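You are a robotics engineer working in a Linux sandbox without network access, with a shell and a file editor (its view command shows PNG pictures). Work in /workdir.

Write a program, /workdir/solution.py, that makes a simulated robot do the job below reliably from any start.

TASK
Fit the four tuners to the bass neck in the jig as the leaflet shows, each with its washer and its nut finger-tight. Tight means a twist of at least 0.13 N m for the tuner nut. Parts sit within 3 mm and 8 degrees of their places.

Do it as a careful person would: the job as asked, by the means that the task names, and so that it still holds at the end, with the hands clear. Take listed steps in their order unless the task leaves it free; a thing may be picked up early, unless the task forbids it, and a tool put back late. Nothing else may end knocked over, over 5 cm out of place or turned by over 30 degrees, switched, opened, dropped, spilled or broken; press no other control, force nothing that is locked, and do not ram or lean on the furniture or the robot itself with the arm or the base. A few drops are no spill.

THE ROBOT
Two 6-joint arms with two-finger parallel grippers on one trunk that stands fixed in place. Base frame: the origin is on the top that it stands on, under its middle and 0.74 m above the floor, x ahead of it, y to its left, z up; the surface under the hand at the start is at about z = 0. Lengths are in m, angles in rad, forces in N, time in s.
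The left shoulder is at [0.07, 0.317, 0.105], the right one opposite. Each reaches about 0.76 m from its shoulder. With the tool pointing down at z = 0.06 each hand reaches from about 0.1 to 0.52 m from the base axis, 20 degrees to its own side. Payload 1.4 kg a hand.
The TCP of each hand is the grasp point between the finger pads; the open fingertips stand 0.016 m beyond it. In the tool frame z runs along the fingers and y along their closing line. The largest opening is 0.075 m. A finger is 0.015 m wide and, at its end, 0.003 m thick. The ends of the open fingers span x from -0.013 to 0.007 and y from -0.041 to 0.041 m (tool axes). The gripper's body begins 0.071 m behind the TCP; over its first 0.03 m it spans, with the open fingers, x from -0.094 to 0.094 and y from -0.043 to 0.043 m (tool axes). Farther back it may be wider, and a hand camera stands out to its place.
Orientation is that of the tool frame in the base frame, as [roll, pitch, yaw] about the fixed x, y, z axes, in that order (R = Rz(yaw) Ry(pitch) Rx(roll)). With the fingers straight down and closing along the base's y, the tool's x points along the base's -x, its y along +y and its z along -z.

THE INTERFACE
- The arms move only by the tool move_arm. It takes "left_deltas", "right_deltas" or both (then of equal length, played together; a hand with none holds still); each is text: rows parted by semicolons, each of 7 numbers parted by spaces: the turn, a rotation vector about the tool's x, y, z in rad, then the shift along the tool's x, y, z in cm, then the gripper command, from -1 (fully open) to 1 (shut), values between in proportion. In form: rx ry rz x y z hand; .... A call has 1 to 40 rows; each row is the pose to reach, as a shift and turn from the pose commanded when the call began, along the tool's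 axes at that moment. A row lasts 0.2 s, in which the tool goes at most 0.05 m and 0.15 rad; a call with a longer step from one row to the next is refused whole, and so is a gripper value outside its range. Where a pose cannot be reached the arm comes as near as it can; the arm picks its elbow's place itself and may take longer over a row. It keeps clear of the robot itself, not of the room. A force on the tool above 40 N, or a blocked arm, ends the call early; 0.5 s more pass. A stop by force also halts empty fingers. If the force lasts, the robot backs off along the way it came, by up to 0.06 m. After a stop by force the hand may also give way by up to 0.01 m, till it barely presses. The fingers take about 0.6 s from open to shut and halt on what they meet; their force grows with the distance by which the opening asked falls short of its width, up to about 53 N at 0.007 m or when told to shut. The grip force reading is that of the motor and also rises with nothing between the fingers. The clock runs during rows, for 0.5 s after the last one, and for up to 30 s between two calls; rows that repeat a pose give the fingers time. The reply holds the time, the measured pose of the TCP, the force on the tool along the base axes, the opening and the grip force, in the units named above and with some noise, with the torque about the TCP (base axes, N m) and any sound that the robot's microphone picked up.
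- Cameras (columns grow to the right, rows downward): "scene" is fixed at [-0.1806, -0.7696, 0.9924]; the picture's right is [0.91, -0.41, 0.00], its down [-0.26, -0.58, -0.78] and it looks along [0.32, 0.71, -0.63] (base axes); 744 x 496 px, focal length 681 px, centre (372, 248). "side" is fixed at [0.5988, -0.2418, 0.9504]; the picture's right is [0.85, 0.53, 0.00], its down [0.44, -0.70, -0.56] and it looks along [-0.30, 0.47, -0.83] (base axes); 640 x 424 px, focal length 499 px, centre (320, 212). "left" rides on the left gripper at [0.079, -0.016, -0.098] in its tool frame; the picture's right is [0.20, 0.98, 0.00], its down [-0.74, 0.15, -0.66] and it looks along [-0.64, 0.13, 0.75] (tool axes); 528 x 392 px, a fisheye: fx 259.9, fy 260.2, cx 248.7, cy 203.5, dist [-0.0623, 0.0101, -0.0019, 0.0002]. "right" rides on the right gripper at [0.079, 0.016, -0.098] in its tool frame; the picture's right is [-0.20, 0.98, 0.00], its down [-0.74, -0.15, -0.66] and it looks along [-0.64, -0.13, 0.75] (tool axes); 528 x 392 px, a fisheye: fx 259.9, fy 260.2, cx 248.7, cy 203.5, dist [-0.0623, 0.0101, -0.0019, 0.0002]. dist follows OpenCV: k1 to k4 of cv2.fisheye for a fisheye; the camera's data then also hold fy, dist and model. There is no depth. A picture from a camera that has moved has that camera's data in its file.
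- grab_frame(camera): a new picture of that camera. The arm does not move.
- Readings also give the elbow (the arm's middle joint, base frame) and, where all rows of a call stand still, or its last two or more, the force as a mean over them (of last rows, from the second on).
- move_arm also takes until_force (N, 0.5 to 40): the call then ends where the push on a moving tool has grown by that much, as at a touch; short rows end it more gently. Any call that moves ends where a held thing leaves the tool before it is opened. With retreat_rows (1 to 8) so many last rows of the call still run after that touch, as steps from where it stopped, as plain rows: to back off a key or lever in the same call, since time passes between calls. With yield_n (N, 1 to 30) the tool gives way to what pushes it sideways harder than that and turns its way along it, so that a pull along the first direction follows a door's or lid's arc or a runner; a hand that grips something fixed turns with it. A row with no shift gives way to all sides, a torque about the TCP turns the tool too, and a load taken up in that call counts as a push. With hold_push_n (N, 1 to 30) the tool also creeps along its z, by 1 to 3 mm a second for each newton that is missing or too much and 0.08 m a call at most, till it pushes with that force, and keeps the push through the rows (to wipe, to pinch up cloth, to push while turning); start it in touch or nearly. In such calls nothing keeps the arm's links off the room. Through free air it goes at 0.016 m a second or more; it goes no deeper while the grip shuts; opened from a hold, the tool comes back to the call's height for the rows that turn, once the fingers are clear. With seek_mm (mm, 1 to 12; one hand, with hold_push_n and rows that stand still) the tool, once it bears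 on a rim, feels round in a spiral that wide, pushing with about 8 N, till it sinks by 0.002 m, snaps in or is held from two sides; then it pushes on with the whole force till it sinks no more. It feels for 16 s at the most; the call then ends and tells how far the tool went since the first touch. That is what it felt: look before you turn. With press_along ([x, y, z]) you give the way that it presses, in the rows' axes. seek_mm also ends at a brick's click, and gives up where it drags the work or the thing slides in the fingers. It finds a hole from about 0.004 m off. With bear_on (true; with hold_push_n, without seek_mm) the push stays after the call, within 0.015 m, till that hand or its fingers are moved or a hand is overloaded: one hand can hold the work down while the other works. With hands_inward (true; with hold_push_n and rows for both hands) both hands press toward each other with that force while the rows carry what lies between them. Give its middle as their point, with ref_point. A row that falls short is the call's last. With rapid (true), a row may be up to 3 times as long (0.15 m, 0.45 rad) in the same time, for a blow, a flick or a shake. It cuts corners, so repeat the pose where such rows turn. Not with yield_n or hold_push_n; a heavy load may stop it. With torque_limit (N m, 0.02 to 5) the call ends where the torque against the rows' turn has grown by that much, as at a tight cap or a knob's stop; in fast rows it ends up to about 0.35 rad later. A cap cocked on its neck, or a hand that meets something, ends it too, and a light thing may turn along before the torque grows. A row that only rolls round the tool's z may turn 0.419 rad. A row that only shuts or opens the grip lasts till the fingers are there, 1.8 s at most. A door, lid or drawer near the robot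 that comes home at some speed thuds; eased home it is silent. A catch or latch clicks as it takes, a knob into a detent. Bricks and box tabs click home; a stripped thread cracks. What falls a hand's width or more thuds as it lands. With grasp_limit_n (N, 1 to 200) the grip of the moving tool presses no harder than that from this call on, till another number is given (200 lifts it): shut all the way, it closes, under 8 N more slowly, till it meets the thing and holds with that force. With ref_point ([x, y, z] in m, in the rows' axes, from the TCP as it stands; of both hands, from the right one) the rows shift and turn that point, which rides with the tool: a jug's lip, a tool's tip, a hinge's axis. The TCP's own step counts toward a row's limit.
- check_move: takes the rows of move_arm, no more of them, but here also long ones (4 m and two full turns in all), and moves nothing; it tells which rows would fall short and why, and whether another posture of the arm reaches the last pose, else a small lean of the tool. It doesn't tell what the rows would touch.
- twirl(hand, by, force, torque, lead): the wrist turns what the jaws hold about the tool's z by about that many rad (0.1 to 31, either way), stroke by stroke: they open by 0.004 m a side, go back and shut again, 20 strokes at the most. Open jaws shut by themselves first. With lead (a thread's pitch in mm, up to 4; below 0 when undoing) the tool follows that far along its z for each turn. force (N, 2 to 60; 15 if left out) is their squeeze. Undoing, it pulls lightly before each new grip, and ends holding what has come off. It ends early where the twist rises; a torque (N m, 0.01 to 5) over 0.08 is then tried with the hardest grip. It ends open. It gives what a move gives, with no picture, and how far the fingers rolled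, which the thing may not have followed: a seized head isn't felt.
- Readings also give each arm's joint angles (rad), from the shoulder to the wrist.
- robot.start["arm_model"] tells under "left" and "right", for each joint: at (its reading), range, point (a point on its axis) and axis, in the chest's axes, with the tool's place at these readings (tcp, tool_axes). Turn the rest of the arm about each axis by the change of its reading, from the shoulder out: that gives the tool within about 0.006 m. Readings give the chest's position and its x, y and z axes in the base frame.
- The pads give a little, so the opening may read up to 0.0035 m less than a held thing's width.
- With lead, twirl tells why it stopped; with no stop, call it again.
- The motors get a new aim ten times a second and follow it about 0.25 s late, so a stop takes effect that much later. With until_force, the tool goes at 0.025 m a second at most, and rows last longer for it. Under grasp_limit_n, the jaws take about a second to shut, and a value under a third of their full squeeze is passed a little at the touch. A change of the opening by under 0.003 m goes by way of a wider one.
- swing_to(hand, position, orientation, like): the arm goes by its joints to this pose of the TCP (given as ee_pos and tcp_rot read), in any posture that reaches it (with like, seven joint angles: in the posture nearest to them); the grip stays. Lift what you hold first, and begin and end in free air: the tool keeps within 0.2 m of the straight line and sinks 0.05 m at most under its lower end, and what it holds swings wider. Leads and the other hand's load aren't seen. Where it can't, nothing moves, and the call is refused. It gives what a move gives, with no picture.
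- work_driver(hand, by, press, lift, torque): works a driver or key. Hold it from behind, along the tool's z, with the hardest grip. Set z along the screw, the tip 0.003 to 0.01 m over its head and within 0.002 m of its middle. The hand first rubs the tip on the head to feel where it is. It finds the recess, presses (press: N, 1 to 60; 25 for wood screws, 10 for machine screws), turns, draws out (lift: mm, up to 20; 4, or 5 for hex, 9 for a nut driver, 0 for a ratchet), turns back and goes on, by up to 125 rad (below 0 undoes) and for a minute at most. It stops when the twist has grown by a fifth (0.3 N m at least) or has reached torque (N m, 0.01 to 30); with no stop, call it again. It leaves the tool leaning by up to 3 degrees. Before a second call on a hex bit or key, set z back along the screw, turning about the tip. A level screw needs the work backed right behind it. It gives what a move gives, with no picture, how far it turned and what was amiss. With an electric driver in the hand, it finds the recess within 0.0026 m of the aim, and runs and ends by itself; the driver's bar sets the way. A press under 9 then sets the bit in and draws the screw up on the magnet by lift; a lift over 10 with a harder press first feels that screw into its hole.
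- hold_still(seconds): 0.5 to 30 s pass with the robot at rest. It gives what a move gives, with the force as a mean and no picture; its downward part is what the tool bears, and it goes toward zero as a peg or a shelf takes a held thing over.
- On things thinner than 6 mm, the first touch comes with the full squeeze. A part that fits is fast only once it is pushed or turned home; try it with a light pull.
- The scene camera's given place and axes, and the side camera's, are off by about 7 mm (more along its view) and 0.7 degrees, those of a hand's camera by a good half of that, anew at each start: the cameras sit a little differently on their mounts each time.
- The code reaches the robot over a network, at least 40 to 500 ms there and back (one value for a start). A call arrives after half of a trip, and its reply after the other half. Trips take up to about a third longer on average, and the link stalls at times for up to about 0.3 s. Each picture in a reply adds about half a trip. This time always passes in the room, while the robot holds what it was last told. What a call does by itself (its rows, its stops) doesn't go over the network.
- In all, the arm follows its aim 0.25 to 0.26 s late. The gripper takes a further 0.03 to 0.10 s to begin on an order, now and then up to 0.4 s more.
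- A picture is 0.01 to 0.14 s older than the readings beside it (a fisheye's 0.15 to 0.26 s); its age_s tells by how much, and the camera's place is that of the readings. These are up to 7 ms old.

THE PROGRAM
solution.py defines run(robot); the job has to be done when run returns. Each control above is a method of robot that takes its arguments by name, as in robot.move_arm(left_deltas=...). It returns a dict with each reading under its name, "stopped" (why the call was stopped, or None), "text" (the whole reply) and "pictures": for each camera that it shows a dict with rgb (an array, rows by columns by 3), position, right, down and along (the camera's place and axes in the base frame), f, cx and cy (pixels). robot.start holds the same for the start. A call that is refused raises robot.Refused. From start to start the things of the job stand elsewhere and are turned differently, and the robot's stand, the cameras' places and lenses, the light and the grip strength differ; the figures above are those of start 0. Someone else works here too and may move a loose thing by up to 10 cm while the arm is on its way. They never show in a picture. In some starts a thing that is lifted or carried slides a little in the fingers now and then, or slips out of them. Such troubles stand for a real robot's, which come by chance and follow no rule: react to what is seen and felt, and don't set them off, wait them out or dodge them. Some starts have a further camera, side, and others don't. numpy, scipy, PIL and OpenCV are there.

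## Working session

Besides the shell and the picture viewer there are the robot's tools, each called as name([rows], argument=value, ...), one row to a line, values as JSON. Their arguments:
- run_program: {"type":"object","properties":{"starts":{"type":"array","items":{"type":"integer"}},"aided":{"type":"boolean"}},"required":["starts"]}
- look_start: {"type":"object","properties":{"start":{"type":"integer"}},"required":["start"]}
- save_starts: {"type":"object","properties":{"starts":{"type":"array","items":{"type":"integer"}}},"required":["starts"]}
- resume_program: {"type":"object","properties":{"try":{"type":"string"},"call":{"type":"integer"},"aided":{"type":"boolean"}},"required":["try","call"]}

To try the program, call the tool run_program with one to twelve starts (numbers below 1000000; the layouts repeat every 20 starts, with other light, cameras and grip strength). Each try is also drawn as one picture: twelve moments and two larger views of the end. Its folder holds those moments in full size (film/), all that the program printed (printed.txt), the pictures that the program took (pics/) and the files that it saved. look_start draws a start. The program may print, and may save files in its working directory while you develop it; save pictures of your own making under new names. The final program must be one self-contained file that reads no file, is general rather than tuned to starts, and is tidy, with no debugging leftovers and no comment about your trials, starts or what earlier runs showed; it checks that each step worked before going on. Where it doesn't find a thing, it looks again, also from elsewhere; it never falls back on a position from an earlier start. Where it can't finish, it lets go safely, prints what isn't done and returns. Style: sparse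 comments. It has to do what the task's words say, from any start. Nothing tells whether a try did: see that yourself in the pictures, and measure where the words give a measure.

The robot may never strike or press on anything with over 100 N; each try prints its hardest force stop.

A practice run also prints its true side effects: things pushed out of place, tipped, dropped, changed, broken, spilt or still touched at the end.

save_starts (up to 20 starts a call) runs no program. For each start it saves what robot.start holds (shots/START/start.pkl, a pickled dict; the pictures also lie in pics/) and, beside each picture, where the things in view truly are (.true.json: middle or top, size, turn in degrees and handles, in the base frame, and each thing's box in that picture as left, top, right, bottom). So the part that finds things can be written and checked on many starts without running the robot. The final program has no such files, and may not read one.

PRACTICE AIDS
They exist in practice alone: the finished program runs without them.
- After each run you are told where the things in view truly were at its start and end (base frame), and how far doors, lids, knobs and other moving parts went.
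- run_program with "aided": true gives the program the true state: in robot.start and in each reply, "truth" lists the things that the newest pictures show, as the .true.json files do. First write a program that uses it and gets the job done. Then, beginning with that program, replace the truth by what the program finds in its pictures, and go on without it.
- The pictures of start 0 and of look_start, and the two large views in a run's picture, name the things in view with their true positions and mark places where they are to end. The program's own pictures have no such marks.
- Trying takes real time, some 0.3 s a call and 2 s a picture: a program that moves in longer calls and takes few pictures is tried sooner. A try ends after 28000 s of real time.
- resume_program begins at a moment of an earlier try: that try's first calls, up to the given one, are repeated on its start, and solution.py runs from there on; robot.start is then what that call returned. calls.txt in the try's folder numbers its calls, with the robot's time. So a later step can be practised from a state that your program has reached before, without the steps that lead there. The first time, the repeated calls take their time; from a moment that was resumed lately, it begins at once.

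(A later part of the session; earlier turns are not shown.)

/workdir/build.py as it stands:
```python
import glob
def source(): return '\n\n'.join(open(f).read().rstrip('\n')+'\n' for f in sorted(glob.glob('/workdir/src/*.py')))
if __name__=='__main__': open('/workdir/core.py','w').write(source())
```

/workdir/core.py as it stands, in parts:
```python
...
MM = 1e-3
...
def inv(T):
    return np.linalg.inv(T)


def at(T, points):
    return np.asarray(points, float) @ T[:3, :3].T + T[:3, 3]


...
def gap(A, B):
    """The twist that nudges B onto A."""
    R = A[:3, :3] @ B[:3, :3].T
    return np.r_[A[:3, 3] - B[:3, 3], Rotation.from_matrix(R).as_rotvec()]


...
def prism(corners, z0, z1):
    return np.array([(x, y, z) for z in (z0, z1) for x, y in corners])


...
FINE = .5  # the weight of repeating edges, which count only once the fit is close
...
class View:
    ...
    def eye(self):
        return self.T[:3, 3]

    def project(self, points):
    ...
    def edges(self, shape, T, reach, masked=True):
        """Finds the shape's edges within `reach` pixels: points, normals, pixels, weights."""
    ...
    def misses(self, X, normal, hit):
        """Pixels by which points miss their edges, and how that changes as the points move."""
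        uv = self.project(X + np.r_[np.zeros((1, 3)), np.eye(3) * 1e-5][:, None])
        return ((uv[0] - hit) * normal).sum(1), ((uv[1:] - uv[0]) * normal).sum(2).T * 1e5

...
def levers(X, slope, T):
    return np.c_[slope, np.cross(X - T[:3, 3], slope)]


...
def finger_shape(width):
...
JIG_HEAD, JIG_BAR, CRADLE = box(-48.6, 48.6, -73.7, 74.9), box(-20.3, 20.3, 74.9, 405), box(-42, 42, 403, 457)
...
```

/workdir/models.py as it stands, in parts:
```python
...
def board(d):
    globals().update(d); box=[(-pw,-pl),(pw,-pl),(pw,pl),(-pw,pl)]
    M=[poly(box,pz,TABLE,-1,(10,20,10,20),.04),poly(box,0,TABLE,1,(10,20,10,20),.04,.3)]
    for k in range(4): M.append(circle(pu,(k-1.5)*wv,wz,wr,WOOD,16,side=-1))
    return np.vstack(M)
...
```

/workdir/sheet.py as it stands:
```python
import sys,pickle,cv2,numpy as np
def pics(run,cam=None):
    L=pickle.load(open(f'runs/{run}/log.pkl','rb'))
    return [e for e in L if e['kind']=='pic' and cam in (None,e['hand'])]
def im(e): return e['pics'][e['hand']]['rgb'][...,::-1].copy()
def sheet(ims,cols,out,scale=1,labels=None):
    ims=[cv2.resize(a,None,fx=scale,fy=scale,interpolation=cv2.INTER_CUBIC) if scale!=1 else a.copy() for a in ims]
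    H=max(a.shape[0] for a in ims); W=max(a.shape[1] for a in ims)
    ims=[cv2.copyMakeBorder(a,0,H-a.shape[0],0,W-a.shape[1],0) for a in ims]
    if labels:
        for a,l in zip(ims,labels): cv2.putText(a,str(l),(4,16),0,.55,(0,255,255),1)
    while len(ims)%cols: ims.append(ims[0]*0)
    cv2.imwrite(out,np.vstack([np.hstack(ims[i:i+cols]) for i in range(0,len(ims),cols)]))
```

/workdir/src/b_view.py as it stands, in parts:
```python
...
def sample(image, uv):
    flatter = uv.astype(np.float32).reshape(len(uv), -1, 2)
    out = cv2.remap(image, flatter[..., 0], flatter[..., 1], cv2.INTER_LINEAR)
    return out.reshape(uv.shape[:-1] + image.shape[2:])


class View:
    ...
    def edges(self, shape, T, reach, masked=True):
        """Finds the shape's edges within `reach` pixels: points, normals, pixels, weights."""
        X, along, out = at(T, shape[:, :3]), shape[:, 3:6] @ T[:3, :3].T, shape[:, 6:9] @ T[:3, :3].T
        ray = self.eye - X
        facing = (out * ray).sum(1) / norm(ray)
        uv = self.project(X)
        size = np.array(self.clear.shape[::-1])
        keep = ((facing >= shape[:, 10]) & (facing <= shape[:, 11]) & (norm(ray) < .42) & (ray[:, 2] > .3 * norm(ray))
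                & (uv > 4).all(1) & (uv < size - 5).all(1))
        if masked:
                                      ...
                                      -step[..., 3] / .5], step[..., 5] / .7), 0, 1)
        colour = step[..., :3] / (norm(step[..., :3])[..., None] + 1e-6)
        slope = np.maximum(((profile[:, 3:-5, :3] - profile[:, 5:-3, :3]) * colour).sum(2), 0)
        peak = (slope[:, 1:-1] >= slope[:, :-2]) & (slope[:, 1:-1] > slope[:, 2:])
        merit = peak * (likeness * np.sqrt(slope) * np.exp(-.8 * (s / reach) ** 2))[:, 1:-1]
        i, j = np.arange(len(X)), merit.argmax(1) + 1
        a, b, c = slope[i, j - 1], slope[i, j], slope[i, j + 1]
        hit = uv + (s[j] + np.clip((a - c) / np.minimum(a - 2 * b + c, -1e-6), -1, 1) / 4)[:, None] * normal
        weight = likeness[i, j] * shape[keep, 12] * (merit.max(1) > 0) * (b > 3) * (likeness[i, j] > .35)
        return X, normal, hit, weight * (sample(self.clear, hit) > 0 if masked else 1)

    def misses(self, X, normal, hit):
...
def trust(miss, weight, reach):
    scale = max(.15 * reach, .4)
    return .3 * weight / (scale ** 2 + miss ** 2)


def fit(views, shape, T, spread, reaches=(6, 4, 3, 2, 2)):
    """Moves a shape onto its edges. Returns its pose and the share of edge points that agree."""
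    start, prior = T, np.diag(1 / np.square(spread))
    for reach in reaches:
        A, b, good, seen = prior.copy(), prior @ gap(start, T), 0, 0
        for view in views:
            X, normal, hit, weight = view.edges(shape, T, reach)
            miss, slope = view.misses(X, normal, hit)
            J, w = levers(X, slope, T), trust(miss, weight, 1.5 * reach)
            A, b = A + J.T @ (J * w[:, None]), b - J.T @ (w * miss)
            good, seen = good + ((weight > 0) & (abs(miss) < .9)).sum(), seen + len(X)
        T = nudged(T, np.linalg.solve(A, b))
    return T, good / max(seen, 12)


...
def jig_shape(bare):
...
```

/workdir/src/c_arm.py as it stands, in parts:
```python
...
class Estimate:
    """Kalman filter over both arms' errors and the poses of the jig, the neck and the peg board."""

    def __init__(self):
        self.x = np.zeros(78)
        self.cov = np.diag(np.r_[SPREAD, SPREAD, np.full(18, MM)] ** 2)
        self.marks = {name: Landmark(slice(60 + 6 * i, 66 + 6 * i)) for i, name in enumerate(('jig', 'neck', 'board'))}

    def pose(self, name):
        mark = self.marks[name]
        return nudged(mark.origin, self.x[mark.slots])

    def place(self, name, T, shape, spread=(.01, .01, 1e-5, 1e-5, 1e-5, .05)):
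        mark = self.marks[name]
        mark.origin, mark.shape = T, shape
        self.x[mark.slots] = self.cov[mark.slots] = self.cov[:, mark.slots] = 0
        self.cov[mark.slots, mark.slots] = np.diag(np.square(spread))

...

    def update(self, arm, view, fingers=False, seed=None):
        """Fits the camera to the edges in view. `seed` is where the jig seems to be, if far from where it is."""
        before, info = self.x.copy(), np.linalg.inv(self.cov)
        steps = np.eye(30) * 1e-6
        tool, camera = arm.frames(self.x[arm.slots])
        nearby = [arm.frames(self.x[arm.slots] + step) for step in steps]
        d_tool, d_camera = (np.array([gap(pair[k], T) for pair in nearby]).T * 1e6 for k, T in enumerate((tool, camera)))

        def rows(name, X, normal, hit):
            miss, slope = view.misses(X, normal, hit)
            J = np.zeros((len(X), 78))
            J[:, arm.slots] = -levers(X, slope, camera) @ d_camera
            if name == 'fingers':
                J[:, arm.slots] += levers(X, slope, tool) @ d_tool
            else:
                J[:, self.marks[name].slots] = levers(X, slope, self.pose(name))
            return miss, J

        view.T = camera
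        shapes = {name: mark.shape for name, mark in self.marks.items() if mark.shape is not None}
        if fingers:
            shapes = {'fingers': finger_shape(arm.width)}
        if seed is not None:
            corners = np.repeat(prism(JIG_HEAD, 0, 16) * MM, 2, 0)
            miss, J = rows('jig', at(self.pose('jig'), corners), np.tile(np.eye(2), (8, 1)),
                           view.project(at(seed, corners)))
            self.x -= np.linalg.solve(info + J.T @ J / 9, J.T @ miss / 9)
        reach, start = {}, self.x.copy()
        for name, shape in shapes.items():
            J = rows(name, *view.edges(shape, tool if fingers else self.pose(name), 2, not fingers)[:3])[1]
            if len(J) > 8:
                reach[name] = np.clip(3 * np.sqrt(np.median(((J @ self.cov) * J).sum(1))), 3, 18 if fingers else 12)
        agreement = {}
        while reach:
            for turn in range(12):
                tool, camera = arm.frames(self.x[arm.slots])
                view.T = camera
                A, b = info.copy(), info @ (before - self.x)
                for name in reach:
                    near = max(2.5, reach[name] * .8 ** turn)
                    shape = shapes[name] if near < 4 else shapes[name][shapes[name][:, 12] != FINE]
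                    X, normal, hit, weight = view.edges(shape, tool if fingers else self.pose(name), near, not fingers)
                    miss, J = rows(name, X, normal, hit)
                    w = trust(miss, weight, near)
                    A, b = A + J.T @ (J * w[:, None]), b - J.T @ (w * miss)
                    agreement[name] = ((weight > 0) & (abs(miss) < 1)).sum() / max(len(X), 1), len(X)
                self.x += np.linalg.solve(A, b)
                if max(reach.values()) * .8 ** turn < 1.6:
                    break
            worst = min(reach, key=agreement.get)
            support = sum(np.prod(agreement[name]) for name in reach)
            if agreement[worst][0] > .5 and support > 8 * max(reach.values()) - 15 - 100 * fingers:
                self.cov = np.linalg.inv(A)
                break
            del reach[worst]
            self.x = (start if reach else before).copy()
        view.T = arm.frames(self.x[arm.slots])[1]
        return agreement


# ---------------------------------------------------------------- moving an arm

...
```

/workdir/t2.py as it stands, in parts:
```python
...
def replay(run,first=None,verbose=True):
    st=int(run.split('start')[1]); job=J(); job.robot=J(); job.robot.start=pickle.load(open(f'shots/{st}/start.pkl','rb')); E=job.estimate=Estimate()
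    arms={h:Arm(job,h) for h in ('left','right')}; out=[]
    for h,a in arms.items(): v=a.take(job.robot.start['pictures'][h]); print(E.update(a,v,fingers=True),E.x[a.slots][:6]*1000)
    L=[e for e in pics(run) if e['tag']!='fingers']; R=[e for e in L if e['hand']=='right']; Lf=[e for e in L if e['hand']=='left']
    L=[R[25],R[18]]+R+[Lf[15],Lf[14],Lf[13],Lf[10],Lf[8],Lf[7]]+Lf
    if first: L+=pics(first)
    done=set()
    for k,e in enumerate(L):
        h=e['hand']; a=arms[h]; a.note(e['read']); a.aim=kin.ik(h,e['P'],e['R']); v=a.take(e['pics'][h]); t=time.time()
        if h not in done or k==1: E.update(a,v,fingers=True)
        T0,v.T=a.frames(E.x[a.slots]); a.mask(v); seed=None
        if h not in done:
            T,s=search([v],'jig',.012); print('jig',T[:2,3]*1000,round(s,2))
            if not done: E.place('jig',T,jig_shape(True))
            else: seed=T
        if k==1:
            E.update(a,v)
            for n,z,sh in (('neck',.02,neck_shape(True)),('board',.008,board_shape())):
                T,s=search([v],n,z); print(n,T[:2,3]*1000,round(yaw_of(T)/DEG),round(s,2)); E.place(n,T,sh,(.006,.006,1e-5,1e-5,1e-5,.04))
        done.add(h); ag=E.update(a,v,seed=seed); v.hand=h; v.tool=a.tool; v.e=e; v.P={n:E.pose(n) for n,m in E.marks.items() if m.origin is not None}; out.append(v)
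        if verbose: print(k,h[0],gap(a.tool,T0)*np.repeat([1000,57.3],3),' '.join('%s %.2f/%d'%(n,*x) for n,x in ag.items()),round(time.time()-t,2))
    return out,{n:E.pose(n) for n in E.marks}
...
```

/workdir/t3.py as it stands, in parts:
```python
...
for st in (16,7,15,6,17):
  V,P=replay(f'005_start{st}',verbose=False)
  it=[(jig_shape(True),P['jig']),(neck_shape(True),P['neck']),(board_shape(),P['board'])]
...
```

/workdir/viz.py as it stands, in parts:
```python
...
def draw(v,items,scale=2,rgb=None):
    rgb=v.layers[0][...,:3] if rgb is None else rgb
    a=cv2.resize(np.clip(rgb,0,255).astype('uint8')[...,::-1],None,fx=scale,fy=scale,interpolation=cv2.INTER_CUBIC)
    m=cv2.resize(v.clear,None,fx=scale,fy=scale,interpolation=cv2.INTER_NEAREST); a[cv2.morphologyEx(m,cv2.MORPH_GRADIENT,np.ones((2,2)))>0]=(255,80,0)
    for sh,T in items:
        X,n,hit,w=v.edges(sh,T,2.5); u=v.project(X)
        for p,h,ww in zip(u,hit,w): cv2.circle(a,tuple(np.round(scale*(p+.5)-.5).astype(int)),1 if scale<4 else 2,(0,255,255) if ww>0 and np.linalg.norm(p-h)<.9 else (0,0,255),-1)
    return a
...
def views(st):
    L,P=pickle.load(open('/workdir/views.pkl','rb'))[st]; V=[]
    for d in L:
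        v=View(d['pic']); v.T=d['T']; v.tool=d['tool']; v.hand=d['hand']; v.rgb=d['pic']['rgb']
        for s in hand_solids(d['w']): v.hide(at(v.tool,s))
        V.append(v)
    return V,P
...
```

View /workdir/v/a.png

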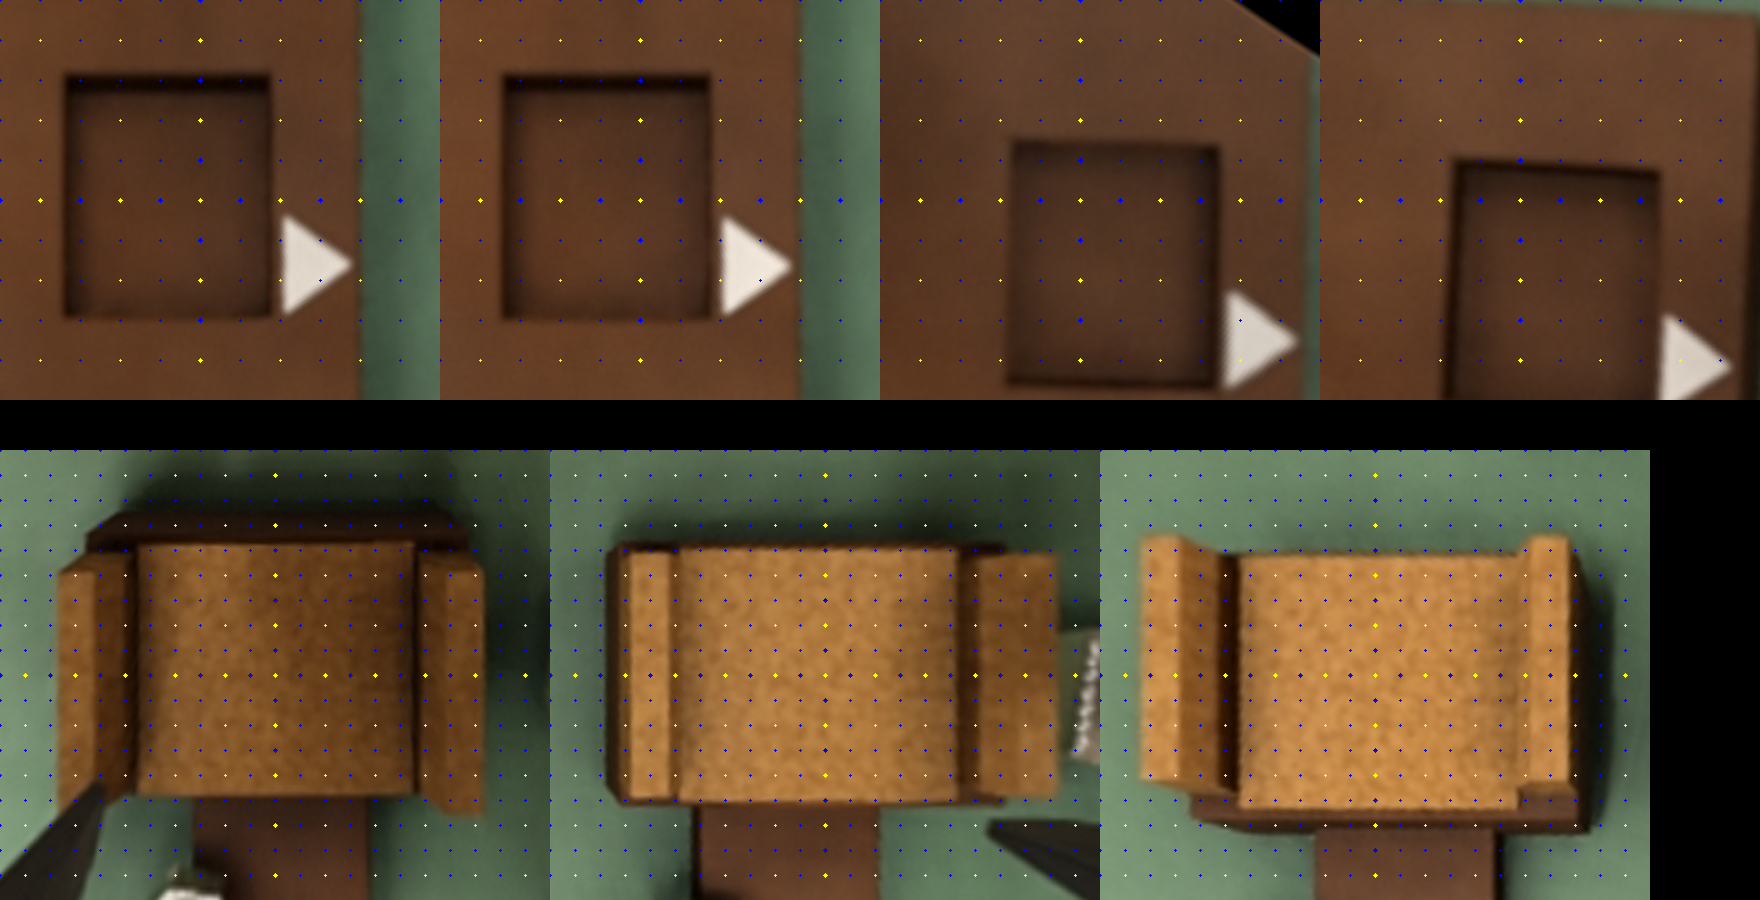

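View /workdir/v/c.png

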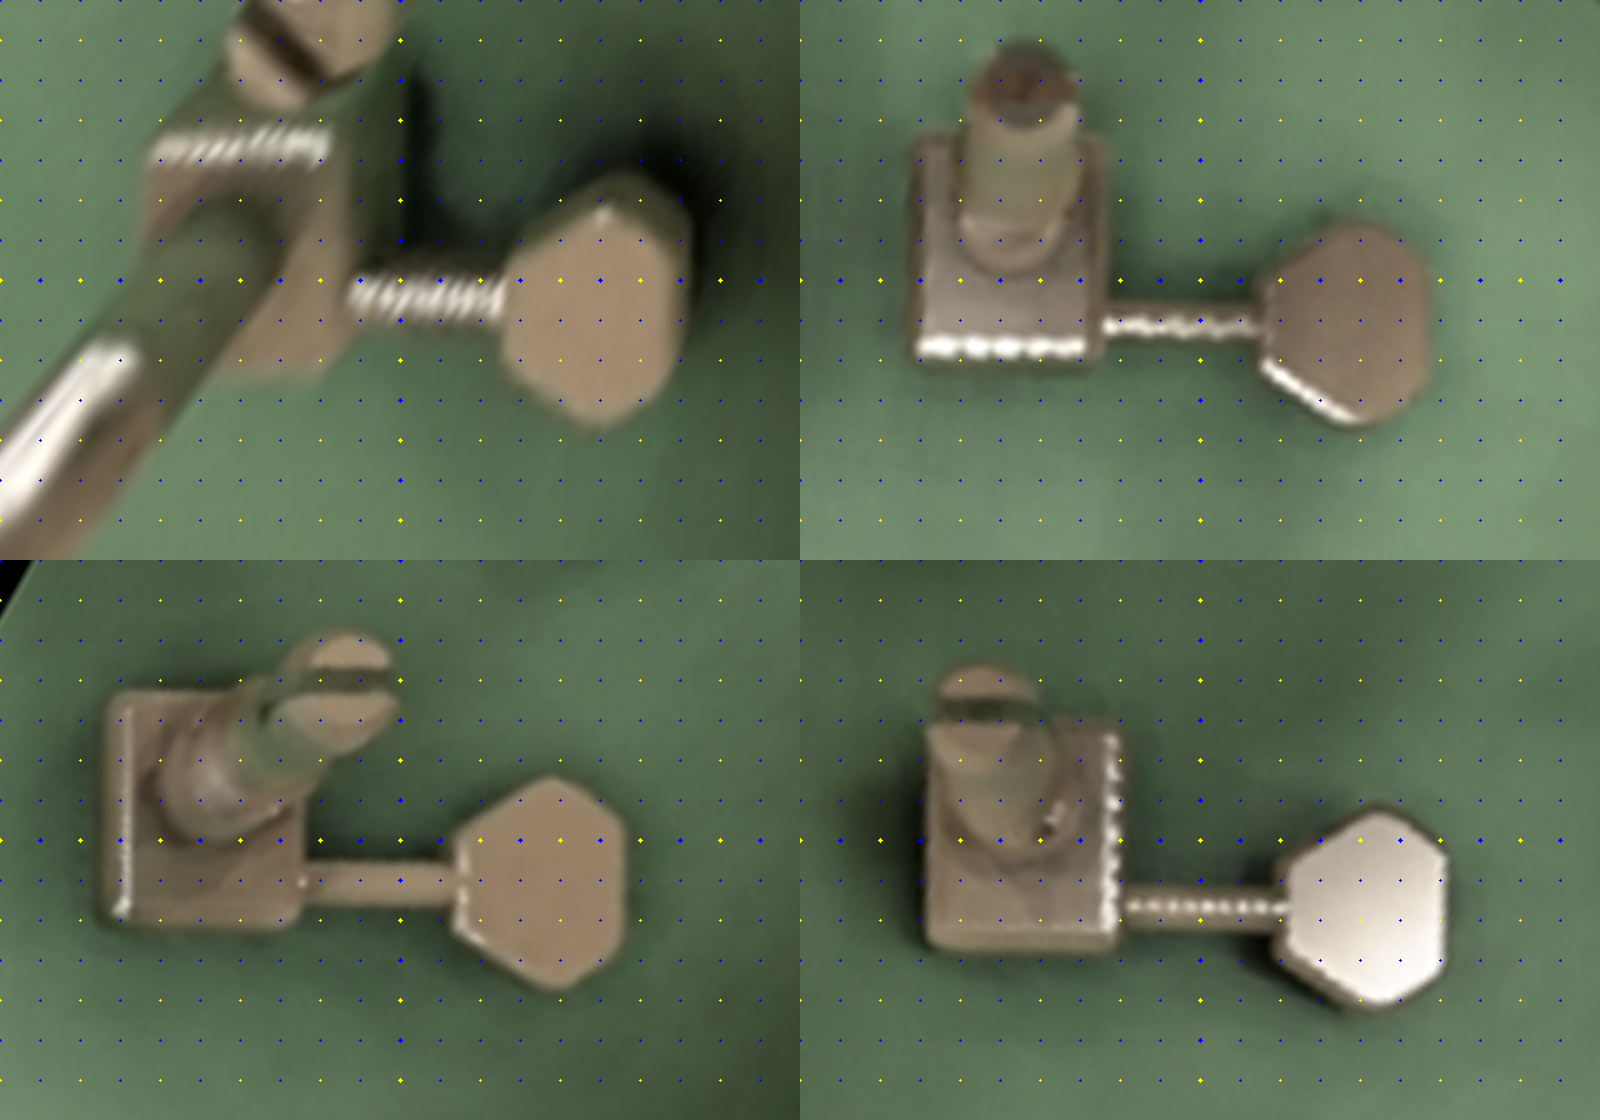

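```bash
cd /workdir; python - <<'EOF'
s=open('src/c_arm.py').read()
s=s.replace('''    """Kalman filter over both arms' errors and the poses of the jig, the neck and the peg board."""
''','''    """Kalman filter over both arms' errors and the poses of the neck and the peg board.

    The jig stays where it was first seen; the robot's stand takes up that first error.
    """
''')
s=s.replace('''        self.marks = {''','''        stand = np.zeros((78, 3))
        for first, side in ((6, 1), (36, -1)):
            stand[[first, first + 1, first + 5]] = [[.012, 0, .01 * side], [0, .012, .006], [0, 0, .03]]
        self.cov += stand @ stand.T
        self.marks = {''')
s=s.replace("spread=(.01, .01, 1e-5, 1e-5, 1e-5, .05)","spread=(.006, .006, 1e-5, 1e-5, 1e-5, .04)")
s=s.replace("agreement[name] = ((weight > 0) & (abs(miss) < 1)).sum() / max(len(X), 1), len(X)","agreement[name] = share(miss, weight)")
s=s.replace("    w = trust(miss, weight, near)\n","    w = trust(miss, weight, near)\n")
open('src/c_arm.py','w').write(s)
s=open('src/b_view.py').read()
s=s.replace('''        weight = likeness[i, j] * shape[keep, 12] * (merit.max(1) > 0) * (b > 3) * (likeness[i, j] > .35)
        return X, normal, hit, weight * (sample(self.clear, hit) > 0 if masked else 1)
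''','''        found = (merit.max(1) > 0) & (b > 3) & (likeness[i, j] > .35) & (sample(self.clear, hit) >= masked)
        return X, normal, np.where(found[:, None], hit, uv + 99 * normal), shape[keep, 12] * (.5 + likeness[i, j] / 2)
''')
s=s.replace('''    return .3 * weight / (scale ** 2 + miss ** 2)
''','''    return .3 * weight * (abs(miss) < 50) / (scale ** 2 + miss ** 2)


def share(miss, weight):
    """The share of the edge points that agree, and how many there are."""
    return weight @ (abs(miss) < 1) / max(weight.sum(), 1), weight.sum()
''')
s=s.replace("good, seen = good + ((weight > 0) & (abs(miss) < .9)).sum(), seen + len(X)","good, seen = good + np.prod(share(miss, weight)), seen + weight.sum()")
s=s.replace("max(seen, 12)","max(seen, 8)")
s=s.replace("Finds the shape's edges within `reach` pixels: points, normals, pixels, weights.","Finds the shape's edges within `reach` pixels: points, normals, pixels (far off if none), weights.")
open('src/b_view.py','w').write(s)
s=open('t2.py').read().replace("E.place('jig',T,jig_shape(True))","E.place('jig',T,jig_shape(True),[1e-5]*6)"); open('t2.py','w').write(s)
s=open('viz.py').read().replace("ww>0 and ",""); open('viz.py','w').write(s)
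EOF
sed -i 's/support > 8 \* max(reach.values()) - 15 - 100 \* fingers/support > 6 * max(reach.values()) - 12 - 100 * fingers/' src/c_arm.py
python build.py; cat > mkviews.py <<'EOF'
from t2 import *; from viz import *
import io,contextlib
A={}
for st in (16,7,15,6,17):
    f=io.StringIO()
    with contextlib.redirect_stdout(f): V,P=replay(f'005_start{st}','006_start7' if st==7 else None)
    L=f.getvalue().split('\n'); print('\n'.join(L[3:4]+L[6:8]+L[38:41]))
    A[st]=([dict(pic=v.e['pics'][v.hand],T=v.T,tool=v.tool,hand=v.hand,w=v.e['read'][v.hand+'_width']) for v in V[2:32]+V[38:]],P)
pickle.dump(A,open('views.pkl','wb'))
EOF
python mkviews.py
```

```text
0 r [-6.4 -7.3  4.9  2.3 -3.   1.5] jig 0.99/133 0.25
1 r [-4.   3.2 -1.4  0.1 -0.1  0.3] jig 0.96/122 neck 0.93/167 board 0.98/45 0.6
2 r [-0.  -0.3 -0.8 -0.   0.2 -0.1] jig 0.99/119 neck 0.60/13 board 0.90/29 0.03
32 l [25.2 25.8  5.9  5.1  0.9  0.1] jig 0.99/135 neck 0.99/104 board 0.91/44 0.25
33 l [-1.9  0.4 -0.6  0.1  0.2 -0.2] jig 0.69/46 neck 0.40/85 board 0.07/17 0.07
34 l [ 0.2 -0.2 -4.   0.1  0.2 -0.2] jig 0.95/31 neck 0.86/83 board 0.91/28 0.03
0 r [ 1.6  7.5  4.8 -2.8  0.8 -0.9] jig 0.97/126 0.28
1 r [-1.8  0.8  2.1 -0.5 -0.3 -0.2] jig 0.02/69 neck 0.95/184 board 0.84/43 0.72
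2 r [0.7 0.2 0.2 0.1 0.1 0.1] jig 0.98/116 neck 0.08/32 board 0.09/22 0.06
32 l [ -9.2 -10.7   5.   -2.7  -0.   -3.4] jig 0.92/145 neck 0.99/109 board 0.97/35 0.31
33 l [-0.2 -0.3  3.   0.  -0.4 -0.2] jig 0.98/68 neck 0.95/113 board 0.95/32 0.06
34 l [ 0.8  0.8 -0.9  0.   0.1  0. ] jig 0.93/40 neck 0.83/89 board 1.00/26 0.04
0 r [-3.8 -4.7  5.7  1.4 -1.4 -0.1] jig 0.98/126 0.31
1 r [-3.5  1.3 -0.1  0.5 -0.8  0. ] jig 0.97/59 neck 0.87/169 board 0.74/40 0.7
2 r [-0.2 -1.6 -1.   0.1 -0.1 -0. ] jig 0.96/119 neck 0.50/29 board 0.92/30 0.11
32 l [12.9  9.6  4.5  2.2 -1.3 -0.8] jig 0.94/149 neck 1.00/116 board 0.99/38 0.56
33 l [-0.3  0.5  1.1 -0.1 -0.2  0.1] jig 0.99/68 neck 0.94/97 board 0.94/29 0.09
34 l [ 0.3  0.4 -0.4  0.   0.1 -0. ] jig 0.88/32 neck 0.85/100 board 0.98/27 0.11
0 r [-1.6  3.1  4.8 -0.6 -1.2  1.5] jig 0.98/124 0.27
1 r [-2.2  2.6  0.7 -0.2  0.  -0.1] jig 0.97/77 neck 0.96/167 board 0.84/44 0.66
2 r [-0.1 -0.5 -0.4  0.   0.   0. ] jig 0.98/114 neck 0.61/12 board 0.95/21 0.04
32 l [-6.3  4.8  3.1 -2.   1.6  3.4] jig 0.91/144 neck 1.00/92 board 1.00/26 0.32
33 l [-0.2  0.2  2.9 -0.2 -0.4  0.1] jig 0.96/78 neck 0.96/87 board 1.00/21 0.06
34 l [-0.2  0.2 -1.2  0.   0.  -0.1] jig 0.92/37 neck 0.91/92 board 0.96/14 0.04
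0 r [ 3.3 -0.1  4.9 -0.4  2.1  0.7] jig 0.99/125 0.28
1 r [-1.   1.2  0.2 -0.3  0.4 -0.1] jig 0.97/87 neck 0.94/150 board 0.83/44 0.7
2 r [ 0.8 -1.8 -0.3 -0.   0.1 -0.1] jig 1.00/117 neck 0.64/22 board 0.91/33 0.04
32 l [-19.3  -3.5   5.2  -2.4  -1.9   1.5] jig 0.93/147 neck 0.99/109 board 0.99/35 0.32
33 l [-0.   2.6  2.   0.1 -0.2  0.1] jig 0.98/90 neck 0.95/123 board 0.93/32 0.06
34 l [-0.3  0.2 -0.9  0.1  0.  -0. ] jig 0.94/49 neck 0.86/101 board 0.91/27 0.04
```

```bash
cd /workdir; python - <<'EOF'
from t2 import *; from viz import *
import core
V,P=replay(f'005_start7',verbose=False)
out=[]
for k in (0,1):
    P=V[k].P; it=[(jig_shape(True),P['jig'])]
    out.append(draw(V[k],it)[:640])
sheet(out,2,'v/a.png',.9)
EOF
```

```text
{'fingers': (0.9298319416851386, 75.94378560781479)} [-2.8  3.2  1.6 -2.1  0.2 -1.9]
{'fingers': (1.0, 79.70263648033142)} [ 3.5  2.2  2.6 -1.1 -0.9 -3.3]
jig [ 256. -156.] 0.72
neck [ 444. -204.] -6 0.49
board [360.  32.] -4 0.87
jig [ 272. -128.] 0.58
```

View /workdir/v/a.png

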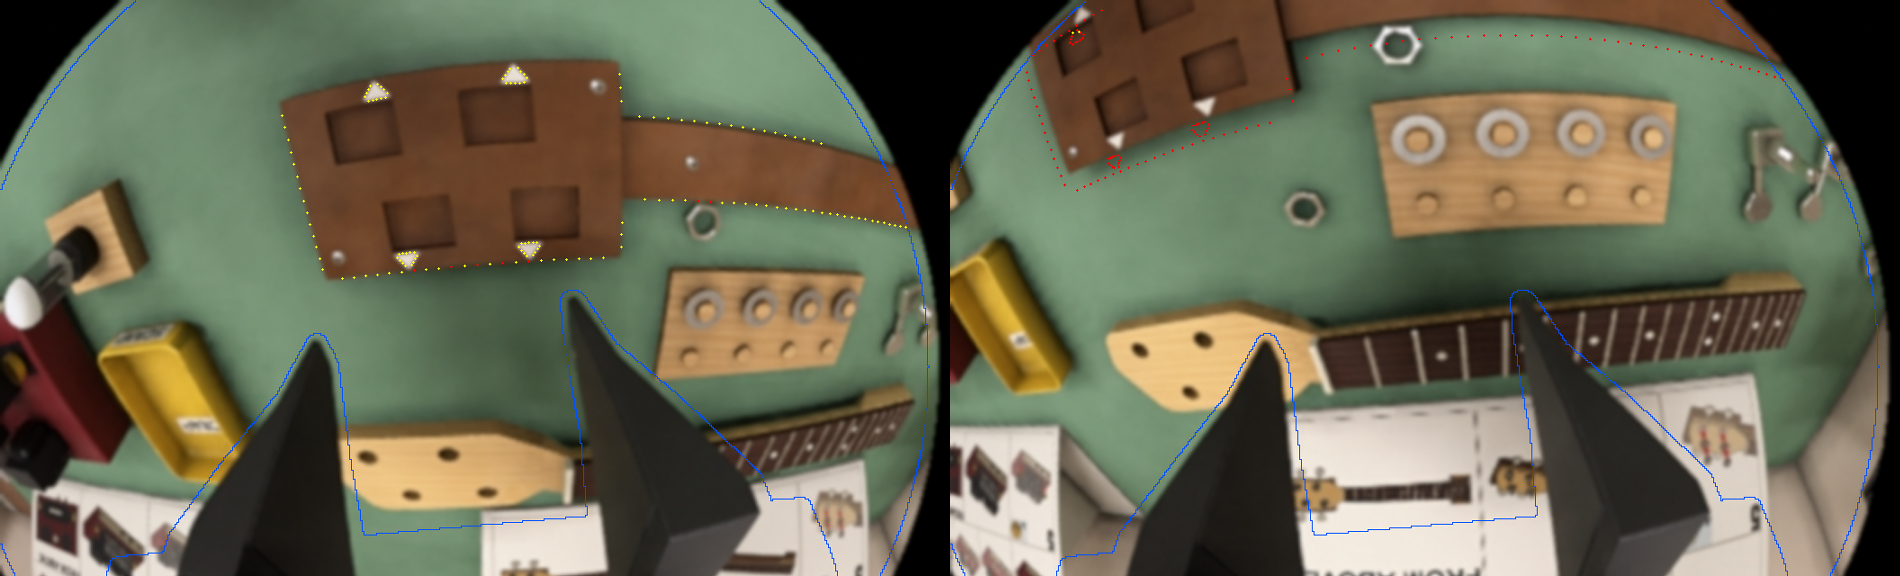

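```bash
cd /workdir; python - <<'EOF'
s=open('src/c_arm.py').read()
a=s.index("    def update(self"); b=s.index("# ---------------------------------------------------------------- moving an arm")
s=s[:a]+'''    def update(self, arm, view, fingers=False, seed=None):
        """Fits the camera to the edges in view and returns the names of the things that agreed with it.

        `seed` is where the jig seems to be, if that is far from where it is.
        """
        before, info = self.x.copy(), np.linalg.inv(self.cov)
        frames = arm.frames(before[arm.slots])
        nearby = [arm.frames(before[arm.slots] + step) for step in np.eye(30) * 1e-6]
        d_tool, d_camera = (np.array([gap(near[k], frames[k]) for near in nearby]).T * 1e6 for k in (0, 1))
        shapes = {name: mark.shape for name, mark in self.marks.items() if mark.shape is not None}
        if fingers:
            shapes = {'fingers': finger_shape(arm.width)}

        def compare(name, reach, pairs=None):
            tool, view.T = arm.frames(self.x[arm.slots])
            T, shape = tool if fingers else self.pose(name), shapes[name]
            X, normal, hit, weight = pairs or view.edges(shape[(shape[:, 12] != FINE) | (reach < 4)], T, reach, not fingers)
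            miss, slope = view.misses(X, normal, hit)
            J = np.zeros((len(X), 78))
            J[:, arm.slots] = -levers(X, slope, view.T) @ d_camera
            if fingers:
                J[:, arm.slots] += levers(X, slope, T) @ d_tool
            else:
                J[:, self.marks[name].slots] = levers(X, slope, T)
            return miss, J, weight

        def descend(start, reaches):
            self.x = start.copy()
            for turn in range(12):
                A, b, agreement = info.copy(), info @ (before - self.x), {}
                for name, reach in reaches.items():
                    reach = max(2.5, reach * .8 ** turn)
                    miss, J, weight = compare(name, reach)
                    w = trust(miss, weight, reach)
                    A, b, agreement[name] = A + J.T @ (J * w[:, None]), b - J.T @ (w * miss), share(miss, weight)
                self.x += np.linalg.solve(A, b)
                if max(reaches.values()) * .8 ** turn < 1.6:
                    break
            worst, support = min(agreement, key=agreement.get), sum(map(np.prod, agreement.values()))
            if agreement[worst][0] > .5:
                enough = fingers or support > 6 * max(reaches.values()) - 12
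                return (support, self.x, A, set(reaches)) if enough else nothing
            rest = {name: reach for name, reach in reaches.items() if name != worst}
            return descend(start, rest) if rest else nothing

        best = nothing = (0, before, info, set())
        reaches, view.T, start = {}, frames[1], before
        if seed is not None:
            corners = np.repeat(prism(JIG_HEAD, 0, 16) * MM, 2, 0)
            pairs = at(self.pose('jig'), corners), np.tile(np.eye(2), (8, 1)), view.project(at(seed, corners)), None
            miss, J, _ = compare('jig', 0, pairs)
            self.x = start = before - np.linalg.solve(info + J.T @ J / 9, J.T @ miss / 9)
        for name in shapes:
            J = compare(name, 2)[1]
            if len(J) > 8:
                reaches[name] = np.clip(3.5 * np.sqrt(np.median(((J @ self.cov) * J).sum(1))), 3, 18 if fingers else 12)
        for attempt in range(12 if reaches else 0):
            offset = 2 * self.random.multivariate_normal(np.zeros(78), self.cov, method='cholesky') if attempt else 0
            best = max(best, descend(start + offset, reaches), key=lambda result: result[0])
            if len(best[3]) == len(reaches) or (best[3] and max(reaches.values()) < 4):
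                break
        self.x, self.cov = best[1], np.linalg.inv(best[2])
        view.T = arm.frames(self.x[arm.slots])[1]
        view.missed = set(reaches) - best[3]
        return best[3]


'''+s[b:]
s=s.replace("        self.cov += stand @ stand.T\n","        self.cov += stand @ stand.T\n        self.random = np.random.default_rng(0)\n")
open('src/c_arm.py','w').write(s)
s=open('t2.py').read().replace("' '.join('%s %.2f/%d'%(n,*x) for n,x in ag.items())","ag,v.missed"); open('t2.py','w').write(s)
EOF
python build.py; python mkviews.py
```

```text
0 r [-6.4 -7.3  4.9  2.3 -3.   1.5] {'jig'} set() 0.26
1 r [-4.   3.2 -1.4  0.1 -0.1  0.3] {'neck', 'board', 'jig'} set() 0.64
2 r [-0.  -0.3 -0.8 -0.   0.2 -0.1] {'neck', 'board', 'jig'} set() 0.04
32 l [25.2 25.8  5.9  5.2  0.9  0.1] {'neck', 'board', 'jig'} set() 0.28
33 l [ 1.3  2.1 -5.6  0.4  0.7 -0.3] {'neck', 'board', 'jig'} set() 0.15
34 l [-0.4 -0.3 -0.2  0.  -0.  -0. ] {'neck', 'board', 'jig'} set() 0.04
0 r [ 1.6  7.5  4.8 -2.8  0.8 -0.9] {'jig'} set() 0.26
1 r [ 9.6 -5.5  2.6 -0.6 -0.  -0.2] {'neck', 'board', 'jig'} set() 0.72
2 r [ 1.7 -0.9  0.  -0.  -0.1 -0. ] {'neck', 'board', 'jig'} set() 0.05
32 l [ -9.3 -11.    5.   -2.8  -0.   -3.4] {'neck', 'board', 'jig'} set() 0.25
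33 l [-0.2 -0.3  3.   0.  -0.4 -0.2] {'neck', 'board', 'jig'} set() 0.06
34 l [ 0.8  0.8 -1.   0.   0.1  0. ] {'neck', 'board', 'jig'} set() 0.04
0 r [-3.8 -4.7  5.7  1.4 -1.4 -0.1] {'jig'} set() 0.28
1 r [-3.5  1.3 -0.1  0.5 -0.9  0. ] {'neck', 'board', 'jig'} set() 0.7
2 r [-0.2 -1.5 -0.9  0.1 -0.1 -0. ] {'neck', 'board', 'jig'} set() 0.05
32 l [12.8  9.6  4.5  2.2 -1.3 -0.8] {'neck', 'board', 'jig'} set() 0.33
33 l [-0.3  0.5  1.1 -0.1 -0.2  0.1] {'neck', 'board', 'jig'} set() 0.07
34 l [ 0.3  0.4 -0.4  0.   0.1 -0. ] {'neck', 'board', 'jig'} set() 0.04
0 r [-1.6  3.1  4.8 -0.6 -1.2  1.5] {'jig'} set() 0.23
1 r [-2.2  2.6  0.7 -0.2  0.  -0.1] {'neck', 'board', 'jig'} set() 0.62
2 r [-0.1 -0.5 -0.4  0.   0.   0. ] {'neck', 'board', 'jig'} set() 0.05
32 l [-6.2  4.9  3.1 -2.   1.6  3.4] {'neck', 'board', 'jig'} set() 0.32
33 l [-0.2  0.2  2.9 -0.2 -0.4  0.1] {'neck', 'board', 'jig'} set() 0.07
34 l [-0.2  0.2 -1.2  0.   0.  -0.1] {'neck', 'board', 'jig'} set() 0.05
0 r [ 3.3 -0.1  4.9 -0.4  2.1  0.7] {'jig'} set() 0.31
1 r [-1.   1.2  0.2 -0.3  0.4 -0.1] {'neck', 'board', 'jig'} set() 0.77
2 r [ 0.8 -1.8 -0.3 -0.   0.1 -0.1] {'neck', 'board', 'jig'} set() 0.05
32 l [-19.2  -3.5   5.2  -2.4  -1.9   1.5] {'neck', 'board', 'jig'} set() 0.32
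33 l [-0.   2.6  2.   0.1 -0.2  0.1] {'neck', 'board', 'jig'} set() 0.07
34 l [-0.3  0.2 -0.9  0.1  0.  -0. ] {'neck', 'board', 'jig'} set() 0.04
```

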